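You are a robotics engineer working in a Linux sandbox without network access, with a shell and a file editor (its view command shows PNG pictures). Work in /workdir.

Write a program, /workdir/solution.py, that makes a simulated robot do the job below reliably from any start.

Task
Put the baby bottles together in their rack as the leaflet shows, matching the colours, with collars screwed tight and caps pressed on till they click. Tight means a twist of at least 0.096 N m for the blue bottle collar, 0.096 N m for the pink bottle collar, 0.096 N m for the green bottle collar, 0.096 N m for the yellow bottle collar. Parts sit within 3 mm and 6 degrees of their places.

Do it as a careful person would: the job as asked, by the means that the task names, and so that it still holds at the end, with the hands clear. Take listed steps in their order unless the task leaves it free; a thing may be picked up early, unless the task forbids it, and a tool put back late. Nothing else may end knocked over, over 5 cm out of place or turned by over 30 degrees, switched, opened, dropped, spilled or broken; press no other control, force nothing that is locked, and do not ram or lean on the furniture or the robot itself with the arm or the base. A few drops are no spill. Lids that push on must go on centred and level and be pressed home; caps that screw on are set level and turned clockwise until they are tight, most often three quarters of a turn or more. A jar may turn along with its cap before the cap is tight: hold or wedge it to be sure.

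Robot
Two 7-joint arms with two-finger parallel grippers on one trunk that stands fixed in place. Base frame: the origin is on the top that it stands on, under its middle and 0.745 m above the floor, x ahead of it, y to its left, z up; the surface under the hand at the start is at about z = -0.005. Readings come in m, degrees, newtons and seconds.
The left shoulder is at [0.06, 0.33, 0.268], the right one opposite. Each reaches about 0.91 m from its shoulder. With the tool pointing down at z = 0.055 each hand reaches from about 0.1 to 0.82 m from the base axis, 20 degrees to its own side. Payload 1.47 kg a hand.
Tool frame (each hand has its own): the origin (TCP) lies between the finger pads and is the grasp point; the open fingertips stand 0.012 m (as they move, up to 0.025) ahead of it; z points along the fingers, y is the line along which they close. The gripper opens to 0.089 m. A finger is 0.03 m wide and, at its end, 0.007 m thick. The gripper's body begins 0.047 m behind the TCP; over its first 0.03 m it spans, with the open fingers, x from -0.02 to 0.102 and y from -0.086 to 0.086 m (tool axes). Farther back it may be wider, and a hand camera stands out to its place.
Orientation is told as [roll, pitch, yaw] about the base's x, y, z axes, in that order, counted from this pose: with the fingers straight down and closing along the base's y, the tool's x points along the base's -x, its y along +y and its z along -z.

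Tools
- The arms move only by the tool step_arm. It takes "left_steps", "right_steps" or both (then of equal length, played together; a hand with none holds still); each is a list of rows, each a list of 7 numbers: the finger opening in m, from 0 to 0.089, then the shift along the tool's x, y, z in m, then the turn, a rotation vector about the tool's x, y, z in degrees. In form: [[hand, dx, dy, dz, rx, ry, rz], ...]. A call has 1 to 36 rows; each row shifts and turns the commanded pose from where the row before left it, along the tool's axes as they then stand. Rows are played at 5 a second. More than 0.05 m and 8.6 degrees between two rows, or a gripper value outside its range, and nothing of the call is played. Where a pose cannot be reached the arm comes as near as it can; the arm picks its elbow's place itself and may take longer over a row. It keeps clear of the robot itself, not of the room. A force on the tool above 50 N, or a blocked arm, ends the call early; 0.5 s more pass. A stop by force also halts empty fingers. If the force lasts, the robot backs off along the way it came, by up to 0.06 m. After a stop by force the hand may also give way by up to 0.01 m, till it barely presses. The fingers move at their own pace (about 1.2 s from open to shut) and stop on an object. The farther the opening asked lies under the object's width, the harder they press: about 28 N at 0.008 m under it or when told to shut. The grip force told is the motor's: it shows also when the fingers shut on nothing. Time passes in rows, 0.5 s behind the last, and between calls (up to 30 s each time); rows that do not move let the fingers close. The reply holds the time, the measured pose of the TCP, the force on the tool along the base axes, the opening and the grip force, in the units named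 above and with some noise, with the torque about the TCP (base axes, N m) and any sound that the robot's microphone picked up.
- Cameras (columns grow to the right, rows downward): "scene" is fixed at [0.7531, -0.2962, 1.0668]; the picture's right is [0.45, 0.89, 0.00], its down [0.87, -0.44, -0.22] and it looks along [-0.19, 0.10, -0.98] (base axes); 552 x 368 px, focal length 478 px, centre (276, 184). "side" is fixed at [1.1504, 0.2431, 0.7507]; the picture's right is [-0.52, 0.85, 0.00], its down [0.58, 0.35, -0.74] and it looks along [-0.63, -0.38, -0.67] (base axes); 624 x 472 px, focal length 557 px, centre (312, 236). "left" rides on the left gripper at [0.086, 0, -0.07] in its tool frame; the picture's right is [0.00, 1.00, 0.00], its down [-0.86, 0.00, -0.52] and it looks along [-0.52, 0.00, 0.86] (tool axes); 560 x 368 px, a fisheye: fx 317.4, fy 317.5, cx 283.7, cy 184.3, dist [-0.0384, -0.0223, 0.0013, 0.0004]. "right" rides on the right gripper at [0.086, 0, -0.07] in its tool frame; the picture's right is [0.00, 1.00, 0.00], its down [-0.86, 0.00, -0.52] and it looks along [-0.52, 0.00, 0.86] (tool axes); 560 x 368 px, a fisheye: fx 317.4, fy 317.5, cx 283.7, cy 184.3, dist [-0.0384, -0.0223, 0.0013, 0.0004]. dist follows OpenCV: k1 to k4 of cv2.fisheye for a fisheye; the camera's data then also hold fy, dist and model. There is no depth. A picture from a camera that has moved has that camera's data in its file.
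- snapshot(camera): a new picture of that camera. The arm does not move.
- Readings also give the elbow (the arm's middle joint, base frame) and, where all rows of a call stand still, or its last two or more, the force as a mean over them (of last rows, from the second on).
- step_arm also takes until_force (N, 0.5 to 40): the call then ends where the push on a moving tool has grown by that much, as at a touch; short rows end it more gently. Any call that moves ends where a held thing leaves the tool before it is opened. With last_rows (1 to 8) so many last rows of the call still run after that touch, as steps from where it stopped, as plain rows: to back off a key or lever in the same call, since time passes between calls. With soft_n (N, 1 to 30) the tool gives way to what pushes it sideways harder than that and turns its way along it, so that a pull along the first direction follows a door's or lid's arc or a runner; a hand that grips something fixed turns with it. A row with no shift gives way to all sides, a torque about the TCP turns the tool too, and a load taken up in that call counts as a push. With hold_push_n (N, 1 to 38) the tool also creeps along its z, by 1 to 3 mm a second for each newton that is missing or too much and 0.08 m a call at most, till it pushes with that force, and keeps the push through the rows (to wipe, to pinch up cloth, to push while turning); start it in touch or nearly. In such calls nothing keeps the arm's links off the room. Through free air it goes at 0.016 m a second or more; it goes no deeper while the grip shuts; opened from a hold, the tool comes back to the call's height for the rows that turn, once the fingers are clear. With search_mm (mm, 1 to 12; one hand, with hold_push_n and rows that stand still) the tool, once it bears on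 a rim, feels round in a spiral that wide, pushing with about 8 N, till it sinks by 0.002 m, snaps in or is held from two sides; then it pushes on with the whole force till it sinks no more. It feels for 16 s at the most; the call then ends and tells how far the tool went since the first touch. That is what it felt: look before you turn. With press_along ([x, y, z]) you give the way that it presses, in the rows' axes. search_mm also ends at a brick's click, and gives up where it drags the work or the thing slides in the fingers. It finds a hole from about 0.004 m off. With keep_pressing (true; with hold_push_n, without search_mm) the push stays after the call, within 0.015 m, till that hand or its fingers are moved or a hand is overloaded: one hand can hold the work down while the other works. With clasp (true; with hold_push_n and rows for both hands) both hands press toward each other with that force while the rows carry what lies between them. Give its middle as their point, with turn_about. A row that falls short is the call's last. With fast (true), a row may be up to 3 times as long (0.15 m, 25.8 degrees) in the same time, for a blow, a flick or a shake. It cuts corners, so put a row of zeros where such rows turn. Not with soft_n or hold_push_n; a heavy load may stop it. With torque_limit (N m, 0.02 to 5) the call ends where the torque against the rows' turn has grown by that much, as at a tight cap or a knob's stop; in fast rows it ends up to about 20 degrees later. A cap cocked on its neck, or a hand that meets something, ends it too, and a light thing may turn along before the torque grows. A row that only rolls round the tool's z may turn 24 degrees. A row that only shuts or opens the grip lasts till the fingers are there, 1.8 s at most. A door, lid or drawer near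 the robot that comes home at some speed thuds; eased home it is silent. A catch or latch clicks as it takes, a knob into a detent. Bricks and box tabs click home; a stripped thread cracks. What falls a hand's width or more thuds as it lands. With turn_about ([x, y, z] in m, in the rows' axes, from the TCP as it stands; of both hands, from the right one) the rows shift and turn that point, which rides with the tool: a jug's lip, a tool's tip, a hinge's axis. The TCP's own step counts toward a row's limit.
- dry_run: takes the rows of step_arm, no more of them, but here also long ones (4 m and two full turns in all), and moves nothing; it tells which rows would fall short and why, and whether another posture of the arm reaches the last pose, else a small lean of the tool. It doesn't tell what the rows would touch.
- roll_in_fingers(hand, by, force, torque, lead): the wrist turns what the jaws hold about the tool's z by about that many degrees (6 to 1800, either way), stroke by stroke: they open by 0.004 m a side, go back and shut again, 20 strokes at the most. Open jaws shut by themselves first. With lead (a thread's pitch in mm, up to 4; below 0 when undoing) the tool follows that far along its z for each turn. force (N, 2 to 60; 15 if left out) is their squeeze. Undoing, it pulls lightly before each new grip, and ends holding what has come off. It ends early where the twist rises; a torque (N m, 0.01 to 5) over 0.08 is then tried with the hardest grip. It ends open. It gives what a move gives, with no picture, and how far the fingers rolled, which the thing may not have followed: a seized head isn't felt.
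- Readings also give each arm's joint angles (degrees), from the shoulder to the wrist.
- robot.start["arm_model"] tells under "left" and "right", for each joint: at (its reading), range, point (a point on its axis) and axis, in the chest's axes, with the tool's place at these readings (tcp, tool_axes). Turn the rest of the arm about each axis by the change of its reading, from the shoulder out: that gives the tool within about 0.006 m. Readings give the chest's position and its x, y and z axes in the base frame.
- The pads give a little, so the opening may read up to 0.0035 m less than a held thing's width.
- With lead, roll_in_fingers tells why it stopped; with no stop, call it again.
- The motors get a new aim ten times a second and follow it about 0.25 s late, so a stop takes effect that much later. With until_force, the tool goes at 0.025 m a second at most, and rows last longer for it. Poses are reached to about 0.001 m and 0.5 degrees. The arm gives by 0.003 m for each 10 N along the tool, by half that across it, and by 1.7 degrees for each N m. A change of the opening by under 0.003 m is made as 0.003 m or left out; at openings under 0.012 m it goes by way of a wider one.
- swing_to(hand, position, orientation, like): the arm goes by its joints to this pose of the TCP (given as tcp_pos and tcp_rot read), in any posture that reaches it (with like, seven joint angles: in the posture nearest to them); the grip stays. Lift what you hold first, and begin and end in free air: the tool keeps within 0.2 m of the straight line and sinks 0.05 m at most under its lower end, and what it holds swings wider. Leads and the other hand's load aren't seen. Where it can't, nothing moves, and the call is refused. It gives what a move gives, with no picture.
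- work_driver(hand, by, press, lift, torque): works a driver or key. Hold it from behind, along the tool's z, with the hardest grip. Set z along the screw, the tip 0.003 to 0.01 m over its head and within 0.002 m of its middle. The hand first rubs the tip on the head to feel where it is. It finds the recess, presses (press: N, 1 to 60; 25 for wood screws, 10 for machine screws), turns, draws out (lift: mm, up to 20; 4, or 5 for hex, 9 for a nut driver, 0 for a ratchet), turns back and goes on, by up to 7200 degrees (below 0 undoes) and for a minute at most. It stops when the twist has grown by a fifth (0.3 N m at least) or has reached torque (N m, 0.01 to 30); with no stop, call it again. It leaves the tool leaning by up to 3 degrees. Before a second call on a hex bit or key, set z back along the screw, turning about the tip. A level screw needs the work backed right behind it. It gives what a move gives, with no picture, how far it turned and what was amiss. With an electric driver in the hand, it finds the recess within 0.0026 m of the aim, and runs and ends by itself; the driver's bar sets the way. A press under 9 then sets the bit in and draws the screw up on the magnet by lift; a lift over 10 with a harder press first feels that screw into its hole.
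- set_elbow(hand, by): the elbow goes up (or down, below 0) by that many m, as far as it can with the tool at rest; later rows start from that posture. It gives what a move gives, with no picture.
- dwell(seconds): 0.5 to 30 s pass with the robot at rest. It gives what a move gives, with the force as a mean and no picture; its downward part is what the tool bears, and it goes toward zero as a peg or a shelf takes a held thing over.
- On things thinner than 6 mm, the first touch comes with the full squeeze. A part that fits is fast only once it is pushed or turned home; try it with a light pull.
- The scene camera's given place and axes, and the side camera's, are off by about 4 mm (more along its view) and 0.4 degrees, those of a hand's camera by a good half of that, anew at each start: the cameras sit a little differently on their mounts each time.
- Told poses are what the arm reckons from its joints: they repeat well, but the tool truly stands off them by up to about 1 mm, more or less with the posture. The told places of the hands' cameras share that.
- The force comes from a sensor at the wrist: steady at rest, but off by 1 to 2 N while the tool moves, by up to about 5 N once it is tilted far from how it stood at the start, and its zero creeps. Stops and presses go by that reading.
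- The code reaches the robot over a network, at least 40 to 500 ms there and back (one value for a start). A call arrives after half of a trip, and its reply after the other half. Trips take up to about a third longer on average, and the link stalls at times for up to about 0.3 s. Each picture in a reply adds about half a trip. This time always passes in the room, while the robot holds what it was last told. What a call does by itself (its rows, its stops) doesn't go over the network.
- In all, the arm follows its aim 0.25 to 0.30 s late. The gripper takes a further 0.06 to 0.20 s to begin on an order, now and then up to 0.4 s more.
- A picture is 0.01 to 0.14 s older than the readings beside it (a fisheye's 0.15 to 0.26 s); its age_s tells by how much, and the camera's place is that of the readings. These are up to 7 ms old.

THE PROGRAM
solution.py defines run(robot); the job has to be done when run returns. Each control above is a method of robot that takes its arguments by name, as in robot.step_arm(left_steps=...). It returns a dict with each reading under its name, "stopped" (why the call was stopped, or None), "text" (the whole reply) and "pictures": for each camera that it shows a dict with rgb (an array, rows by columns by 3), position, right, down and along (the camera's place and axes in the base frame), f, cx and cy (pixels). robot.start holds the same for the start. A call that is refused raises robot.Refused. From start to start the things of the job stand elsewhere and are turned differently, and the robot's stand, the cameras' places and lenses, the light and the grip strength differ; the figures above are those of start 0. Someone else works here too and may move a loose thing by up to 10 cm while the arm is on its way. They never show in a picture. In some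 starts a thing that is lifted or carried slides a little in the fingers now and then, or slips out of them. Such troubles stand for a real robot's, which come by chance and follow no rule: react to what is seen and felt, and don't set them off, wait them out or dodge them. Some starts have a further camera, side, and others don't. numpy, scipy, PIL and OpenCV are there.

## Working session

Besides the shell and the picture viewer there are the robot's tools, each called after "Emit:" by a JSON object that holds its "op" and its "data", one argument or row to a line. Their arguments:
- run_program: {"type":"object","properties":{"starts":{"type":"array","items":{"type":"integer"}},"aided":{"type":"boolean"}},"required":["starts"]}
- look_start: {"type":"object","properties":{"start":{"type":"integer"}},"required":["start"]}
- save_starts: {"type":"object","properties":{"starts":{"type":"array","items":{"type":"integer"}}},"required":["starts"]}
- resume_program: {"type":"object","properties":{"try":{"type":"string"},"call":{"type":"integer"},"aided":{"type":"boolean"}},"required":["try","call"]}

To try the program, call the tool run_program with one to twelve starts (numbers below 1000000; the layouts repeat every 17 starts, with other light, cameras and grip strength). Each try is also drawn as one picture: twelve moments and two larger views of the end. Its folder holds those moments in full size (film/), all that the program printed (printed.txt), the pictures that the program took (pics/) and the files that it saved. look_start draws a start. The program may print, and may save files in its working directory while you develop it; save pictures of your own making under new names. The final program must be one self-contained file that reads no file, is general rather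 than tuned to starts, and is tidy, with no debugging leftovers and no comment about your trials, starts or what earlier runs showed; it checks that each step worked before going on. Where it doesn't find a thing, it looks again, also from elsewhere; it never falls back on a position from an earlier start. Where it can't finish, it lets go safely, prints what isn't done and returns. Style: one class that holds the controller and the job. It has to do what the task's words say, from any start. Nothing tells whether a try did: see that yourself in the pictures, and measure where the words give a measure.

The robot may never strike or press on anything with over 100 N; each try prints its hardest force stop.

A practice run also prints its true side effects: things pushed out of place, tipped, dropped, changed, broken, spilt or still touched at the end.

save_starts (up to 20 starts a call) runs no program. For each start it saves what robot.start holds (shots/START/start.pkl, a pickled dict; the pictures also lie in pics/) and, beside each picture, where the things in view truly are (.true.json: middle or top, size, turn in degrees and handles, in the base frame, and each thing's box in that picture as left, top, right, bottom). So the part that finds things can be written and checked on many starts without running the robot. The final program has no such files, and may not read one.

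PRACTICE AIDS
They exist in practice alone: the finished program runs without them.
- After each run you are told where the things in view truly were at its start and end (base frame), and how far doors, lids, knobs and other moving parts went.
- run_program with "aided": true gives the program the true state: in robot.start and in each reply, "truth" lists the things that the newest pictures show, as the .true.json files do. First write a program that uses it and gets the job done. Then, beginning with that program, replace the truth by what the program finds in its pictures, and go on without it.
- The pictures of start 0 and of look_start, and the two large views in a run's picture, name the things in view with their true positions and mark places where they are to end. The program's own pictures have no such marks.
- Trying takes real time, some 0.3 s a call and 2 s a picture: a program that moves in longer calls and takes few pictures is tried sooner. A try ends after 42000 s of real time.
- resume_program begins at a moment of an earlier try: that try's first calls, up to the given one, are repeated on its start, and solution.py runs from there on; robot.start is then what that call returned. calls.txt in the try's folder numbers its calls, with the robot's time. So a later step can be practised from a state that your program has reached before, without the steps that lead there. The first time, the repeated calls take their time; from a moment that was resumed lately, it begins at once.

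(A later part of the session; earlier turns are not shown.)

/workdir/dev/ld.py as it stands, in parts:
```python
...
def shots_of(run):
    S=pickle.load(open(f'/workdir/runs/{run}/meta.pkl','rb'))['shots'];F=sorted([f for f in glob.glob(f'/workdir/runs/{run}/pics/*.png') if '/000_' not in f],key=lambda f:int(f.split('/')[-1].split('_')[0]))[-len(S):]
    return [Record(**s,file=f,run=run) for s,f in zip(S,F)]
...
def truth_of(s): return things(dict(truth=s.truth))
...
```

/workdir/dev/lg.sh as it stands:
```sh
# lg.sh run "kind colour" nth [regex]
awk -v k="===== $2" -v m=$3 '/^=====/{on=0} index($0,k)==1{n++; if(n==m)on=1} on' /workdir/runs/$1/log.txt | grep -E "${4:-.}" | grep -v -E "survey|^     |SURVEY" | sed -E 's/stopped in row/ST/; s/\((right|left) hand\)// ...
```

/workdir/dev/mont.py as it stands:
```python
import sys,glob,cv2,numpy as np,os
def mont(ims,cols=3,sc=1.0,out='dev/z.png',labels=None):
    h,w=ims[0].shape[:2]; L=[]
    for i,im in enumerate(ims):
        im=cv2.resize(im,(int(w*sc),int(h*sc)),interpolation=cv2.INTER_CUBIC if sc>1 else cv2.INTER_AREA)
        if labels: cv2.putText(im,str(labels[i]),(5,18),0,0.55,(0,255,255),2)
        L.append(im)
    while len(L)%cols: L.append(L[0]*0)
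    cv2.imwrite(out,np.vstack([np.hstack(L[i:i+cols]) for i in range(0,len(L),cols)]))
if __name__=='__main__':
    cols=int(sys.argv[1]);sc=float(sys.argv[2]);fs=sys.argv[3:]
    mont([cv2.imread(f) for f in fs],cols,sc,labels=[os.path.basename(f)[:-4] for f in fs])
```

```bash
cd /workdir && W=220 sh dev/lg.sh 030_start154 "bottle pink" 1; echo; W=220 sh dev/lg.sh 030_start154 "bottle pink" 2; echo;  W=220 sh dev/lg.sh 030_start154 "bottle pink" 3; cat dev/t_link.py
```

```text
===== bottle pink call 84
PLAN left bottle pink [.4476 .224 .0569] tilt 0.0 score .84 lean 0 cost 2 room .0180 direct True
85 pick.use.park.grip r [.4508 -.1862 .2072] [0.0 -0.1 90.4] F [-0.3 -0.2 -0.4] Tz 0.0 w .0888 0.2 
86 pick.use.park.travel.swing r [.3596 -.5202 .3502] [0.0 0.0 159.9] F [-0.1 -0.4 -0.1] Tz -.01 w .0888 0.1 
87 pick.grip l [.36 .5201 .3496] [0.0 0.1 -160.0] F [-0.3 0.4 0.0] Tz 0.0 w .072 0.0 
88 pick.travel.swing l [.4474 .2248 .2218] [-0.1 -0.1 169.8] F [-0.3 0.5 0.2] Tz 0.0 w .072 0.1 
 fit follow bottle pink [.4473 .2239 .0569] tilt 0.0 score .76
 fit follow bottle pink [.4474 .2238 .0572] tilt 0.1 score .83
 fit follow bottle pink [.4473 .2239 .0569] tilt 0.0 score .76
 => follow bottle pink [.4473 .2239 .0569] tilt 0.0 score .76
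91 pick.approach.move l [.4476 .2227 .1401] [0.2 0.2 169.8] F [-0.2 0.5 -0.1] Tz 0.0 w .072 0.0 
 fit follow bottle pink [.4465 .2241 .0569] tilt 0.0 score .12
MISHAP it is no longer where it was
94 free_hand.grip l [.4476 .2228 .1402] [0.2 0.2 169.8] F [-0.2 0.4 0.0] Tz 0.0 w .084 0.2 
95 free_hand.withdraw.move l [.4478 .223 .1727] [0.2 0.2 169.8] F [-0.1 0.4 0.0] Tz -.01 w .084 0.0 

===== bottle pink call 95
PLAN left bottle pink [.5841 .1234 .0328] tilt 89.5 score .73 lean 38 cost 142 room .0061 direct False
124 pick.use.park.travel.swing r [.3599 -.5203 .3504] [0.1 0.0 160.3] F [0.3 0.0 -0.3] Tz -.01 w .0888 0.0 
125 pick.grip l [.3607 .5198 .3501] [-0.1 -0.1 -159.9] F [0.1 0.3 0.0] Tz 0.0 w .072 0.2 
126 pick.travel.swing l [.5477 .2055 .1802] [-0.1 51.9 114.0] F [0.0 0.4 -0.4] Tz -.02 w .072 0.1 
 fit follow bottle pink [.5837 .1231 .0328] tilt 89.5 score .67
 fit follow bottle pink [.5838 .123 .0341] tilt 90.6 score .75
 fit follow bottle pink [.5836 .1231 .0333] tilt 89.6 score .67
 => follow bottle pink [.5836 .1231 .0333] tilt 89.6 score .67
129 pick.approach.move l [.5636 .1666 .0941] [0.1 51.9 113.6] F [-0.1 0.2 -0.4] Tz .01 w .072 0.1 
 fit follow bottle pink [.5838 .1236 .0333] tilt 89.6 score .67
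 fit follow bottle pink [.5838 .1232 .0339] tilt 90.4 score .73
 fit follow bottle pink [.5836 .1233 .0332] tilt 89.6 score .68
 => follow bottle pink [.5836 .1233 .0332] tilt 89.6 score .68
132 pick.approach.move l [.5747 .1434 .0428] [0.0 51.8 114.0] F [0.2 0.0 0.3] Tz -.01 w .072 0.1 ST 3 : F changed by as much as was asked
MISHAP the hand met something on its way
133 free_hand.grip l [.5753 .1439 .0427] [0.0 51.8 114.0] F [0.1 -0.1 0.2] Tz 0.0 w .084 0.1 
134 free_hand.withdraw.move l [.5631 .1704 .1716] [0.0 51.8 114.0] F [0.1 0.2 -0.6] Tz -.01 w .084 0.0 

===== bottle pink call 134
PLAN right bottle pink [.5707 .1522 .0334] tilt 88.6 score .68 lean 53 cost 135 room .0101 direct False
163 pick.grip r [.382 -.1581 .3431] [0.0 10.0 170.6] F [-0.1 -0.3 -0.4] Tz 0.0 w .072 0.1 
164 pick.travel.swing r [.5615 .0782 .1849] [18.3 34.6 -53.8] F [0.3 -0.7 -0.2] Tz .01 w .072 0.0 
 fit follow bottle pink [.5707 .1513 .0334] tilt 88.6 score .75
 fit follow bottle pink [.5703 .1525 .0334] tilt 90.7 score .78
 fit follow bottle pink [.5709 .1519 .0326] tilt 90.5 score .88
 => follow bottle pink [.5709 .1519 .0326] tilt 90.5 score .88
167 pick.approach.move r [.5695 .1127 .0996] [18.3 34.6 -54.3] F [0.0 -0.6 -0.1] Tz -.03 w .072 0.1 
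 fit follow bottle pink [.5708 .152 .0326] tilt 90.5 score .84
 fit follow bottle pink [.5706 .1522 .0327] tilt 90.4 score .79
 fit follow bottle pink [.5709 .152 .0326] tilt 90.4 score .89
 => follow bottle pink [.5709 .152 .0326] tilt 90.4 score .89
170 pick.approach.move r [.5751 .1358 .0427] [18.3 34.6 -54.3] F [0.1 -0.2 0.0] Tz -.01 w .072 0.0 
 fit follow bottle pink [.5709 .1524 .0326] tilt 90.4 score .71
 fit follow bottle pink [.5707 .1521 .0329] tilt 89.3 score .77
 fit follow bottle pink [.5709 .1519 .033 ] tilt 89.2 score .79
 => follow bottle pink [.5709 .1519 .033 ] tilt 89.2 score .79
173 pick.grip r [.5749 .1358 .0433] [18.4 34.6 -54.0] F [0.6 -0.8 0.4] Tz -.03 w .0497 24.0 
174 pick.move r [.5731 .1281 .0619] [18.3 34.6 -54.0] F [-0.1 -0.4 -0.4] Tz -.03 w .0497 23.4 
175 pick.move r [.5607 .0778 .1848] [18.3 34.6 -54.0] F [0.1 -0.5 -0.5] Tz -.01 w .0497 23.2 
178 put_aside.travel.swing r [.5663 -.3886 .2639] [-0.3 -52.8 -104.8] F [0.3 -0.5 -0.5] Tz -.06 w .0497 23.7 
179 put_aside.travel.swing r [.5061 -.3886 .2133] [-0.3 -52.7 -104.8] F [0.2 -0.9 -0.4] Tz -.07 w .0497 23.0 
180 put_aside.move r [.5065 -.388 .0932] [0.3 -53.0 -105.3] F [0.2 -0.5 0.0] Tz -.06 w .0497 23.9 
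181 put_aside.touch.move r [.5061 -.3887 .0745] [0.3 -53.0 -105.3] F [0.5 0.0 0.6] Tz -.11 w .0497 23.6 ST 16 : F changed by as much as was asked
182 put_aside.release.grip r [.5061 -.3887 .0744] [0.3 -53.0 -105.3] F [0.7 -0.1 0.1] Tz -0.1 w .0715 0.1 
183 put_aside.release.move r [.5061 -.389 .1045] [0.3 -53.0 -105.4] F [0.4 -0.1 0.0] Tz -.08 w .0715 0.2 
184 put_aside.release.withdraw.move r [.5104 -.3747 .1724] [0.3 -52.6 -104.9] F [0.2 -0.6 0.1] Tz -.06 w .0715 0.2 
PLAN right bottle pink [ .5041 -.3994 .0569] tilt 0.0 score .77 lean 0 cost 4 room .0180 direct True
213 pick.use.park.travel.swing l [.3604 .5193 .3499] [0.0 -0.1 -160.2] F [-0.1 0.2 0.1] Tz -.01 w .0888 0.1 
214 pick.grip r [.3598 -.52 .3496] [0.1 0.0 160.1] F [0.2 -0.2 -0.4] Tz -.02 w .0715 0.0 
215 pick.travel.swing r [.5957 -.4151 .2207] [0.2 -0.2 -174.3] F [-0.2 -0.1 -0.1] Tz -.01 w .0715 0.0 
216 pick.travel.swing.move r [.5044 -.3982 .2214] [-0.2 0.1 -174.3] F [-0.2 -0.2 -0.1] Tz -.02 w .0715 0.2 
 fit follow bottle pink [ .5039 -.3998 .0569] tilt 0.0 score .93
 fit follow bottle pink [ .5038 -.3999 .0563] tilt 0.2 score .84
 fit follow bottle pink [ .5039 -.3998 .0569] tilt 0.0 score .93
 => follow bottle pink [ .5039 -.3998 .0569] tilt 0.0 score .93
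219 pick.approach.move r [.5041 -.3993 .1409] [-0.2 0.1 -174.3] F [0.2 -0.1 0.2] Tz -.01 w .0715 0.0 
 fit follow bottle pink [ .5041 -.3996 .0569] tilt 0.0 score .93
 fit follow bottle pink [ .5038 -.3997 .0564] tilt 0.2 score .86
 fit follow bottle pink [ .504 -.3997 .0569] tilt 0.0 score .94
 => follow bottle pink [ .504 -.3997 .0569] tilt 0.0 score .94
222 pick.approach.move r [.5046 -.4003 .0813] [0.2 -0.2 -174.3] F [0.1 0.2 -0.2] Tz -.01 w .0715 0.1 
 fit follow bottle pink [ .5038 -.3997 .0569] tilt 0.0 score .75
 fit follow bottle pink [ .5038 -.3997 .0566] tilt 0.1 score .82
 fit follow bottle pink [ .504 -.3997 .0569] tilt 0.0 score .88
 => follow bottle pink [ .504 -.3997 .0569] tilt 0.0 score .88
225 pick.grip r [.5046 -.4002 .0816] [0.1 -0.2 -174.3] F [0.0 0.4 0.1] Tz -.01 w .0497 23.7 
226 pick.move r [.5038 -.4004 .1008] [0.2 -0.2 -174.3] F [-0.2 0.0 -0.6] Tz -.02 w .0497 23.1 
227 pick.move r [.503 -.3279 .2218] [0.2 0.1 -174.2] F [-0.3 -0.2 -0.5] Tz -.02 w .0497 24.0 
228 put_in.travel.swing r [.4628 -.1093 .2209] [-0.1 -0.2 -104.3] F [0.1 0.1 -0.3] Tz -.01 w .0497 23.1 
 fit see_place rack [ .4699 -.0705 .0334] tilt 0.0 score .91 yaw -9.45
231 put_in.approach.move r [.4641 -.1074 .1518] [-0.1 -0.2 -104.3] F [0.2 0.0 -0.2] Tz -.02 w .0497 23.7 
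 fit see_place rack [ .4698 -.0704 .0334] tilt 0.0 score .90 yaw -9.47
234 put_in.move r [.4634 -.1077 .1368] [0.4 -0.1 -104.3] F [0.1 -0.1 -0.2] Tz -.01 w .0497 23.5 
235 put_in.move r [.4633 -.1088 .1158] [-0.3 -0.4 -104.3] F [0.1 -0.3 -0.3] Tz -.02 w .0497 23.7 
236 put_in.touch.move r [.4632 -.1085 .0864] [-0.1 0.1 -104.3] F [0.2 0.2 0.4] Tz -.02 w .0497 23.4 ST 23 : F changed by as much as was asked
237 put_in.release.grip r [.4632 -.1085 .0863] [-0.1 0.1 -104.3] F [0.1 0.2 0.0] Tz -.01 w .0624 0.1 
238 put_in.release.move r [.463 -.1087 .1166] [-0.1 0.1 -104.3] F [-0.4 0.1 -0.1] Tz -.02 w .0624 0.0 
239 put_in.release.withdraw.move r [.4628 -.1084 .1724] [-0.1 0.1 -104.3] F [-0.1 -0.2 -0.6] Tz -.01 w .0624 0.1 
240 examine.travel.swing r [.4636 -.1093 .2079] [0.0 0.2 -109.4] F [-0.2 0.3 -0.2] Tz -.01 w .0624 0.0 
243 examine.travel.swing r [.4637 -.109 .2071] [-0.1 0.0 90.6] F [0.3 -0.3 -0.4] Tz -.01 w .0624 0.1 
 fit see_place rack [ .4695 -.0707 .0334] tilt 0.0 score .79 yaw -9.32
 fit see_place bottle pink [ .4623 -.1089 .0619] tilt 0.0 score .78
 fit examine bottle pink [ .463 -.109 .0613] tilt 1.0 score .78
exec(open('dev/ld.py').read())
import re,os
for d in sorted(sum((glob.glob(f'runs/{p}*') for p in sys.argv[1:]),[])):
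    if not os.path.exists(d+'/log.txt'): continue
    St=pickle.load(open(d+'/meta.pkl','rb'))['states'];s=pickle.loads(St[min(St)]);A=s['arms']
    if max(a.least_turn for a in A.values())<-30: continue
    o=[]
    for l in open(d+'/log.txt'):
        m=re.match(r'(\d+) t\S+ (\S+) ([lr]) (\[[^]]*\]).* q (\[[^]]*\])',l)
        if not m: continue
        a=A['left' if m[3]=='l' else 'right'];q=np.array([eval(m[5])],float);r=link_room(a,q,s['leaflet'])
        if r<0.008 or 'leant' in l: o.append((round(r*1000),int(m[1]),m[2][-18:],m[3],q[0,:3].astype(int).tolist(),'LEANT'*('leant' in l)))
    print(d[5:],[int(a.least_turn) for a in A.values()],len(o),sorted(o)[:4])
```

```bash
cd /workdir && cat dev/ld.py | head -60; ls runs/030_start154/pics | sed -n 1,400p | tr '\n' ' ' | cut -c1-1500; sed -n 128,136p runs/030_start154/calls.txt | cut -c1-300
```

```text
import pickle,sys,glob,numpy as np,cv2
sys.path.insert(0,'/workdir/dev')
from mont import mont
for f in sorted(glob.glob('/workdir/dev/src/*.py')): exec(compile(open(f).read(),f,'exec'))
np.set_printoptions(precision=4,suppress=True,linewidth=180)
def things(p):
    T=p['truth']; return T['things'] if isinstance(T,dict) else T
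def toolpose(p):
    h=p['cam'];r=p['read']; return np.array(r[h+'_tcp_pos']),Rotation.from_euler('xyz',r[h+'_tcp_rot'],degrees=True).as_matrix()@TOOL_DOWN
def canvas(v,k=2): return cv2.resize((255*(np.clip(v.rgb[:,:,::-1],0,255)/255.)**0.75).astype(np.uint8),None,fx=k,fy=k,interpolation=cv2.INTER_CUBIC)
def dots(im,uv,col=(0,0,255),k=2,r=1):
    for u in uv.reshape(-1,2): cv2.circle(im,(int(round((u[0]*k+(k-1)/2)*8)),int(round((u[1]*k+(k-1)/2)*8))),r*8,col,-1,cv2.LINE_AA,3)
def mkview(p):
    h=p['cam'];t,R=toolpose(p); v=make_view(p,h,Record(place=t,axes=R),p['read'][h+'_width']); v.tag=p['tag']; v.truth=things(p) if p.get('truth') else None; v.tool=Record(place=t,axes=R); return v
def load_survey(d):
    S=[p for p in pickle.load(open(d+'/shots.pkl','rb')) if p['cam'] in SIDES]
    V=[mkview(p) for p in S]
    rack=fit(find_rack(V[:1],0.03),V[:1],[.02,.02,.02,0,0,5],(10,6,4,2,2)); s0=rack.score; racks={};M={}
    for h in SIDES:
        m=M[h]=np.zeros(6);W=[v for v in V if v.hand==h]
        racks[h]=fit(rack,W,[.02,.02,.02,0,0,5],(14,10,7,5,3,2,2,2),mounting=m)
        for v in W: mask_fingers(v,2)
    T={}
    for v in V:
        for t in v.truth:
            if not any(k[0]==t['name'] and np.linalg.norm(np.array(k[1])-t['centre'])<0.02 for k in T): T[(t['name'],tuple(t['centre']))]=t
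    return V,racks,M,list(T.values()),s0
def kindcol(t):
    w=t['name'].split(); return w[-1],('tan' if w[-1]=='teat' else w[0])
def prep(d):
    V,R,M,T,s0=load_survey(d)
    for h in SIDES:
        W=[v for v in V if v.hand==h];w=white_of(R[h],W)
        for v in W: v.white=w
    return V,R,T
def compare(p,T):
    L=[t for t in T if kindcol(t)==(p.kind,p.colour)]
    if not L: return None,np.zeros(3)+9,0
    t=min(L,key=lambda t:np.linalg.norm(middle(p)-t['centre']));return t,(middle(p)-t['centre'])*1000,angle_between(p.axes[:,2],Z)-t['tilt']
def draw(im,v,p,k=2,others=()):
    e=model_edges(p.kind,to_local(p,v.place))
    for r,c in ((0,(0,0,255)),(1,(255,0,0)),(2,(0,255,255))): dots(im,project(v,to_base(p,e[e[:,9]==r,:3])),c,k)
def crop(v,c,parts=(),col=None,r=36,k=4):
    im=canvas(v,k)
    if col: im=cv2.cvtColor(cv2.resize((tint(v,col)*255).astype(np.uint8),None,fx=k,fy=k),cv2.COLOR_GRAY2BGR)
    for p in parts: draw(im,v,p,k)
    u=project(v,np.array(c))*k; return cv2.getRectSubPix(im,(2*r*k,2*r*k),(int(u[0]),int(u[1])))
def near(V,c,n): 
    c=np.array(c); return sorted([v for v in V if sample(v.free,project(v,c)[None,None])>.5],key=lambda v:np.linalg.norm(v.place-c))[:n]
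def arms_of(s): return {h:Record(chest=np.array(s['chest position']),**{k:np.array(v) for k,v in s['arm_model'][h].items()}) for h in SIDES}
def start_of(i): return pickle.load(open(f'/workdir/shots/{i}/start.pkl','rb'))
def fixedview(p):
    v=make_view({**p,'fy':p['f'],'dist':[1/3,2/15,17/315,62/2835]},'fixed',Record(place=np.array([0,0,-50.]),axes=np.eye(3)),0.05);v.free[:]=1;return v
def boxes(im,v,T,B,k=1,col=(0,0,255)):
    for b in B:
        u=project(v,to_base(T,grid(*b)))*k
        for a in range(8):
            for d in (1,2,4):
                if not a&d: cv2.line(im,tuple(u[a].round().astype(int)),tuple(u[a|d].round().astype(int)),col,1)
def shots_of(run):
000_left.json 000_left.png 000_right.json 000_right.png 000_scene.json 000_scene.png 000_side.json 000_side.png 008_left.json 008_left.png 011_left.json 011_left.png 015_left.json 015_left.png 019_left.json 019_left.png 022_left.json 022_left.png 026_left.json 026_left.png 029_left.json 029_left.png 033_left.json 033_left.png 036_left.json 036_left.png 041_right.json 041_right.png 045_right.json 045_right.png 048_right.json 048_right.png 052_right.json 052_right.png 055_right.json 055_right.png 059_right.json 059_right.png 062_right.json 062_right.png 068_right.json 068_right.png 073_right.json 073_right.png 076_right.json 076_right.png 084_right.json 084_right.png 087_right.json 087_right.png 098_right.json 098_right.png 102_right.json 102_right.png 109_left.json 109_left.png 113_left.json 113_left.png 117_left.json 117_left.png 122_left.json 122_left.png 125_left.json 125_left.png 128_left.json 128_left.png 132_left.json 132_left.png 136_right.json 136_right.png 139_right.json 139_right.png 143_right.json 143_right.png 146_right.json 146_right.png 152_left.json 152_left.png 156_left.json 156_left.png 161_left.json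 161_left.png 166_left.json 166_left.png 169_left.json 169_left.png 172_left.json 172_left.png 175_left.json 175_left.png 180_right.json 180_right.png 183_right.json 183_right.png 186_right.json 186_right.png 189_right.json 189_right.png 194_right.json 194_right.png 197_right.json 197_right.png 201_right.json 201_right.png 206_right.json 206_right.png 216_right.jso
128 233.1 s snapshot
129 238.2 s step_arm
130 239.4 s dwell
131 239.6 s snapshot
132 243.1 s step_arm
133 244.2 s step_arm
134 246.3 s step_arm
135 247.5 s dwell
136 247.6 s snapshot
```

```bash
cd /workdir && cd runs/030_start154/pics && python /workdir/dev/mont.py 2 1.5 125_left.png 128_left.png 132_left.png 122_left.png; ls -la /workdir/dev/z.png; cat /workdir/dev/mont.py; sed -n 60,100p /workdir/dev/ld.py
```

```text
-rw-r--r-- 1 agent agent 2360747 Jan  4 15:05 /workdir/dev/z.png
import sys,glob,cv2,numpy as np,os
def mont(ims,cols=3,sc=1.0,out='dev/z.png',labels=None):
    h,w=ims[0].shape[:2]; L=[]
    for i,im in enumerate(ims):
        im=cv2.resize(im,(int(w*sc),int(h*sc)),interpolation=cv2.INTER_CUBIC if sc>1 else cv2.INTER_AREA)
        if labels: cv2.putText(im,str(labels[i]),(5,18),0,0.55,(0,255,255),2)
        L.append(im)
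    while len(L)%cols: L.append(L[0]*0)
    cv2.imwrite(out,np.vstack([np.hstack(L[i:i+cols]) for i in range(0,len(L),cols)]))
if __name__=='__main__':
    cols=int(sys.argv[1]);sc=float(sys.argv[2]);fs=sys.argv[3:]
    mont([cv2.imread(f) for f in fs],cols,sc,labels=[os.path.basename(f)[:-4] for f in fs])
def shots_of(run):
    S=pickle.load(open(f'/workdir/runs/{run}/meta.pkl','rb'))['shots'];F=sorted([f for f in glob.glob(f'/workdir/runs/{run}/pics/*.png') if '/000_' not in f],key=lambda f:int(f.split('/')[-1].split('_')[0]))[-len(S):]
    return [Record(**s,file=f,run=run) for s,f in zip(S,F)]
def view_of(s):
    v=Record(**s.view,tints={},rgb=cv2.GaussianBlur(np.float32(cv2.imread(s.file)[:,:,::-1]),(0,0),0.6));mask_fingers(v,3);return v
def truth_of(s): return things(dict(truth=s.truth))
def held_of(s,v):
    p=absolute(s.tool,s.held);w=2*np.abs(to_local(s.tool,v.fingers[0])[:,1]).min();y=s.held.axes[1];p.squash=np.eye(3)-(1-min(w/s.held.grip.width,1))*np.outer(y,y);return p
def draw(im,v,p,k=2,others=()):
    e=model_edges(p.kind,to_local(p,v.place))
    for r,c in ((0,(0,0,255)),(1,(255,0,0)),(2,(0,255,255))): dots(im,project(v,to_base(p,e[e[:,9]==r,:3]@getattr(p,'squash',np.eye(3)))),c,k)
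def surveys_of(run):
    """Lists (shots of a survey, the next shot)."""
    S=shots_of(run);R=[];cur=[]
    for i,s in enumerate(S):
        if s.where.endswith('look_from'): cur.append(s)
        elif cur: R.append((cur,s));cur=[]
    return R
def calibrated(run):
    S=shots_of(run);M={}
    for s in S:
        v=s.view
        if not s.where.startswith('prepare'): M[v['hand']]=(np.r_[(v['place']-v['told_place'])@v['told_axes'],turn_vector(v['told_axes'].T@v['axes'])],v['white'])
    def f(s):
        v=view_of(s);mount(v,M[v.hand][0]);v.white=M[v.hand][1];mask_fingers(v,3);return v
    return f
def all_truth(shots):
    T=[]
    for s in shots[::-1]:
        T+=[t for t in truth_of(s) if not any(u['name']==t['name'] and np.linalg.norm(np.subtract(u['centre'],t['centre']))<.02 for u in T)]
    return T
def job_at(s,q=None):
    """The job's state at a shot."""
    St=pickle.load(open(f'/workdir/runs/{s.run}/meta.pkl','rb'))['states'];j=BottleAssembly.__new__(BottleAssembly);vars(j).update(pickle.loads(St[max([n for n in St if n<=s.n] or [min(St)])]))
    j.hand=h=s.view['hand'];j.held=s.held;j.rack=s.rack;j.mat=s.mat;P=s.parts[:len(s.parts)-bool(s.held)]
    j.loose=[p for p in P if hasattr(p,'score')];j.placed={(k,c) for k in PROFILES for c in COLOURS if any(p.kind==k and np.allclose(p.place,j.seat(k,c).place) for p in P)}
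    j.opening=w=2*np.abs(to_local(s.tool,s.view['fingers'][0])[:,1]).min()
    j.readings={h+'_tcp_pos':s.tool.place,h+'_tcp_rot':Rotation.from_matrix(s.tool.axes@TOOL_DOWN).as_euler('xyz',degrees=True),h+'_width':w,h+'_joint angles':q}
    return j
class Refused(Exception): pass
def survey_at(run,n,count=8):
```

```bash
cd /workdir && export OMP_NUM_THREADS=1 OPENBLAS_NUM_THREADS=1 && cat > /tmp/a.py <<'E'
exec(open('dev/ld.py').read())
S=[s for s in shots_of('030_start154') if 125<=s.n<=137]
for s in S:
    print(s.n,s.where,s.file,[ (t['name'],np.round(t['centre'],4).tolist(),t.get('tilt')) for t in truth_of(s) if np.linalg.norm(np.array(t['centre'])[:2]-(.58,.1))<.15] if s.truth else None)
mont([cv2.imread(s.file) for s in S],2,1.5,labels=[s.n for s in S])
s=S[1]
for p in s.parts: 
    if np.linalg.norm(p.place[:2]-(.58,.14))<.15: print(p.kind,p.colour,p.place,p.axes[:,2])
E
python /tmp/a.py
```

```text
128 pick /workdir/runs/030_start154/pics/152_left.png None
131 pick /workdir/runs/030_start154/pics/156_left.png None
136 survey /workdir/runs/030_start154/pics/161_left.png None
cap yellow [0.6914 0.043  0.0041] [ 0.2477 -0.035   0.9682]
collar blue [0.5751 0.0426 0.0074] [-0. -0.  1.]
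collar yellow [0.6096 0.2827 0.0045] [0.0387 0.261  0.9646]
bottle pink [0.6042 0.0781 0.0323] [-0.4061  0.9138  0.0094]
teat tan [0.617  0.1193 0.0074] [0. 0. 1.]
```

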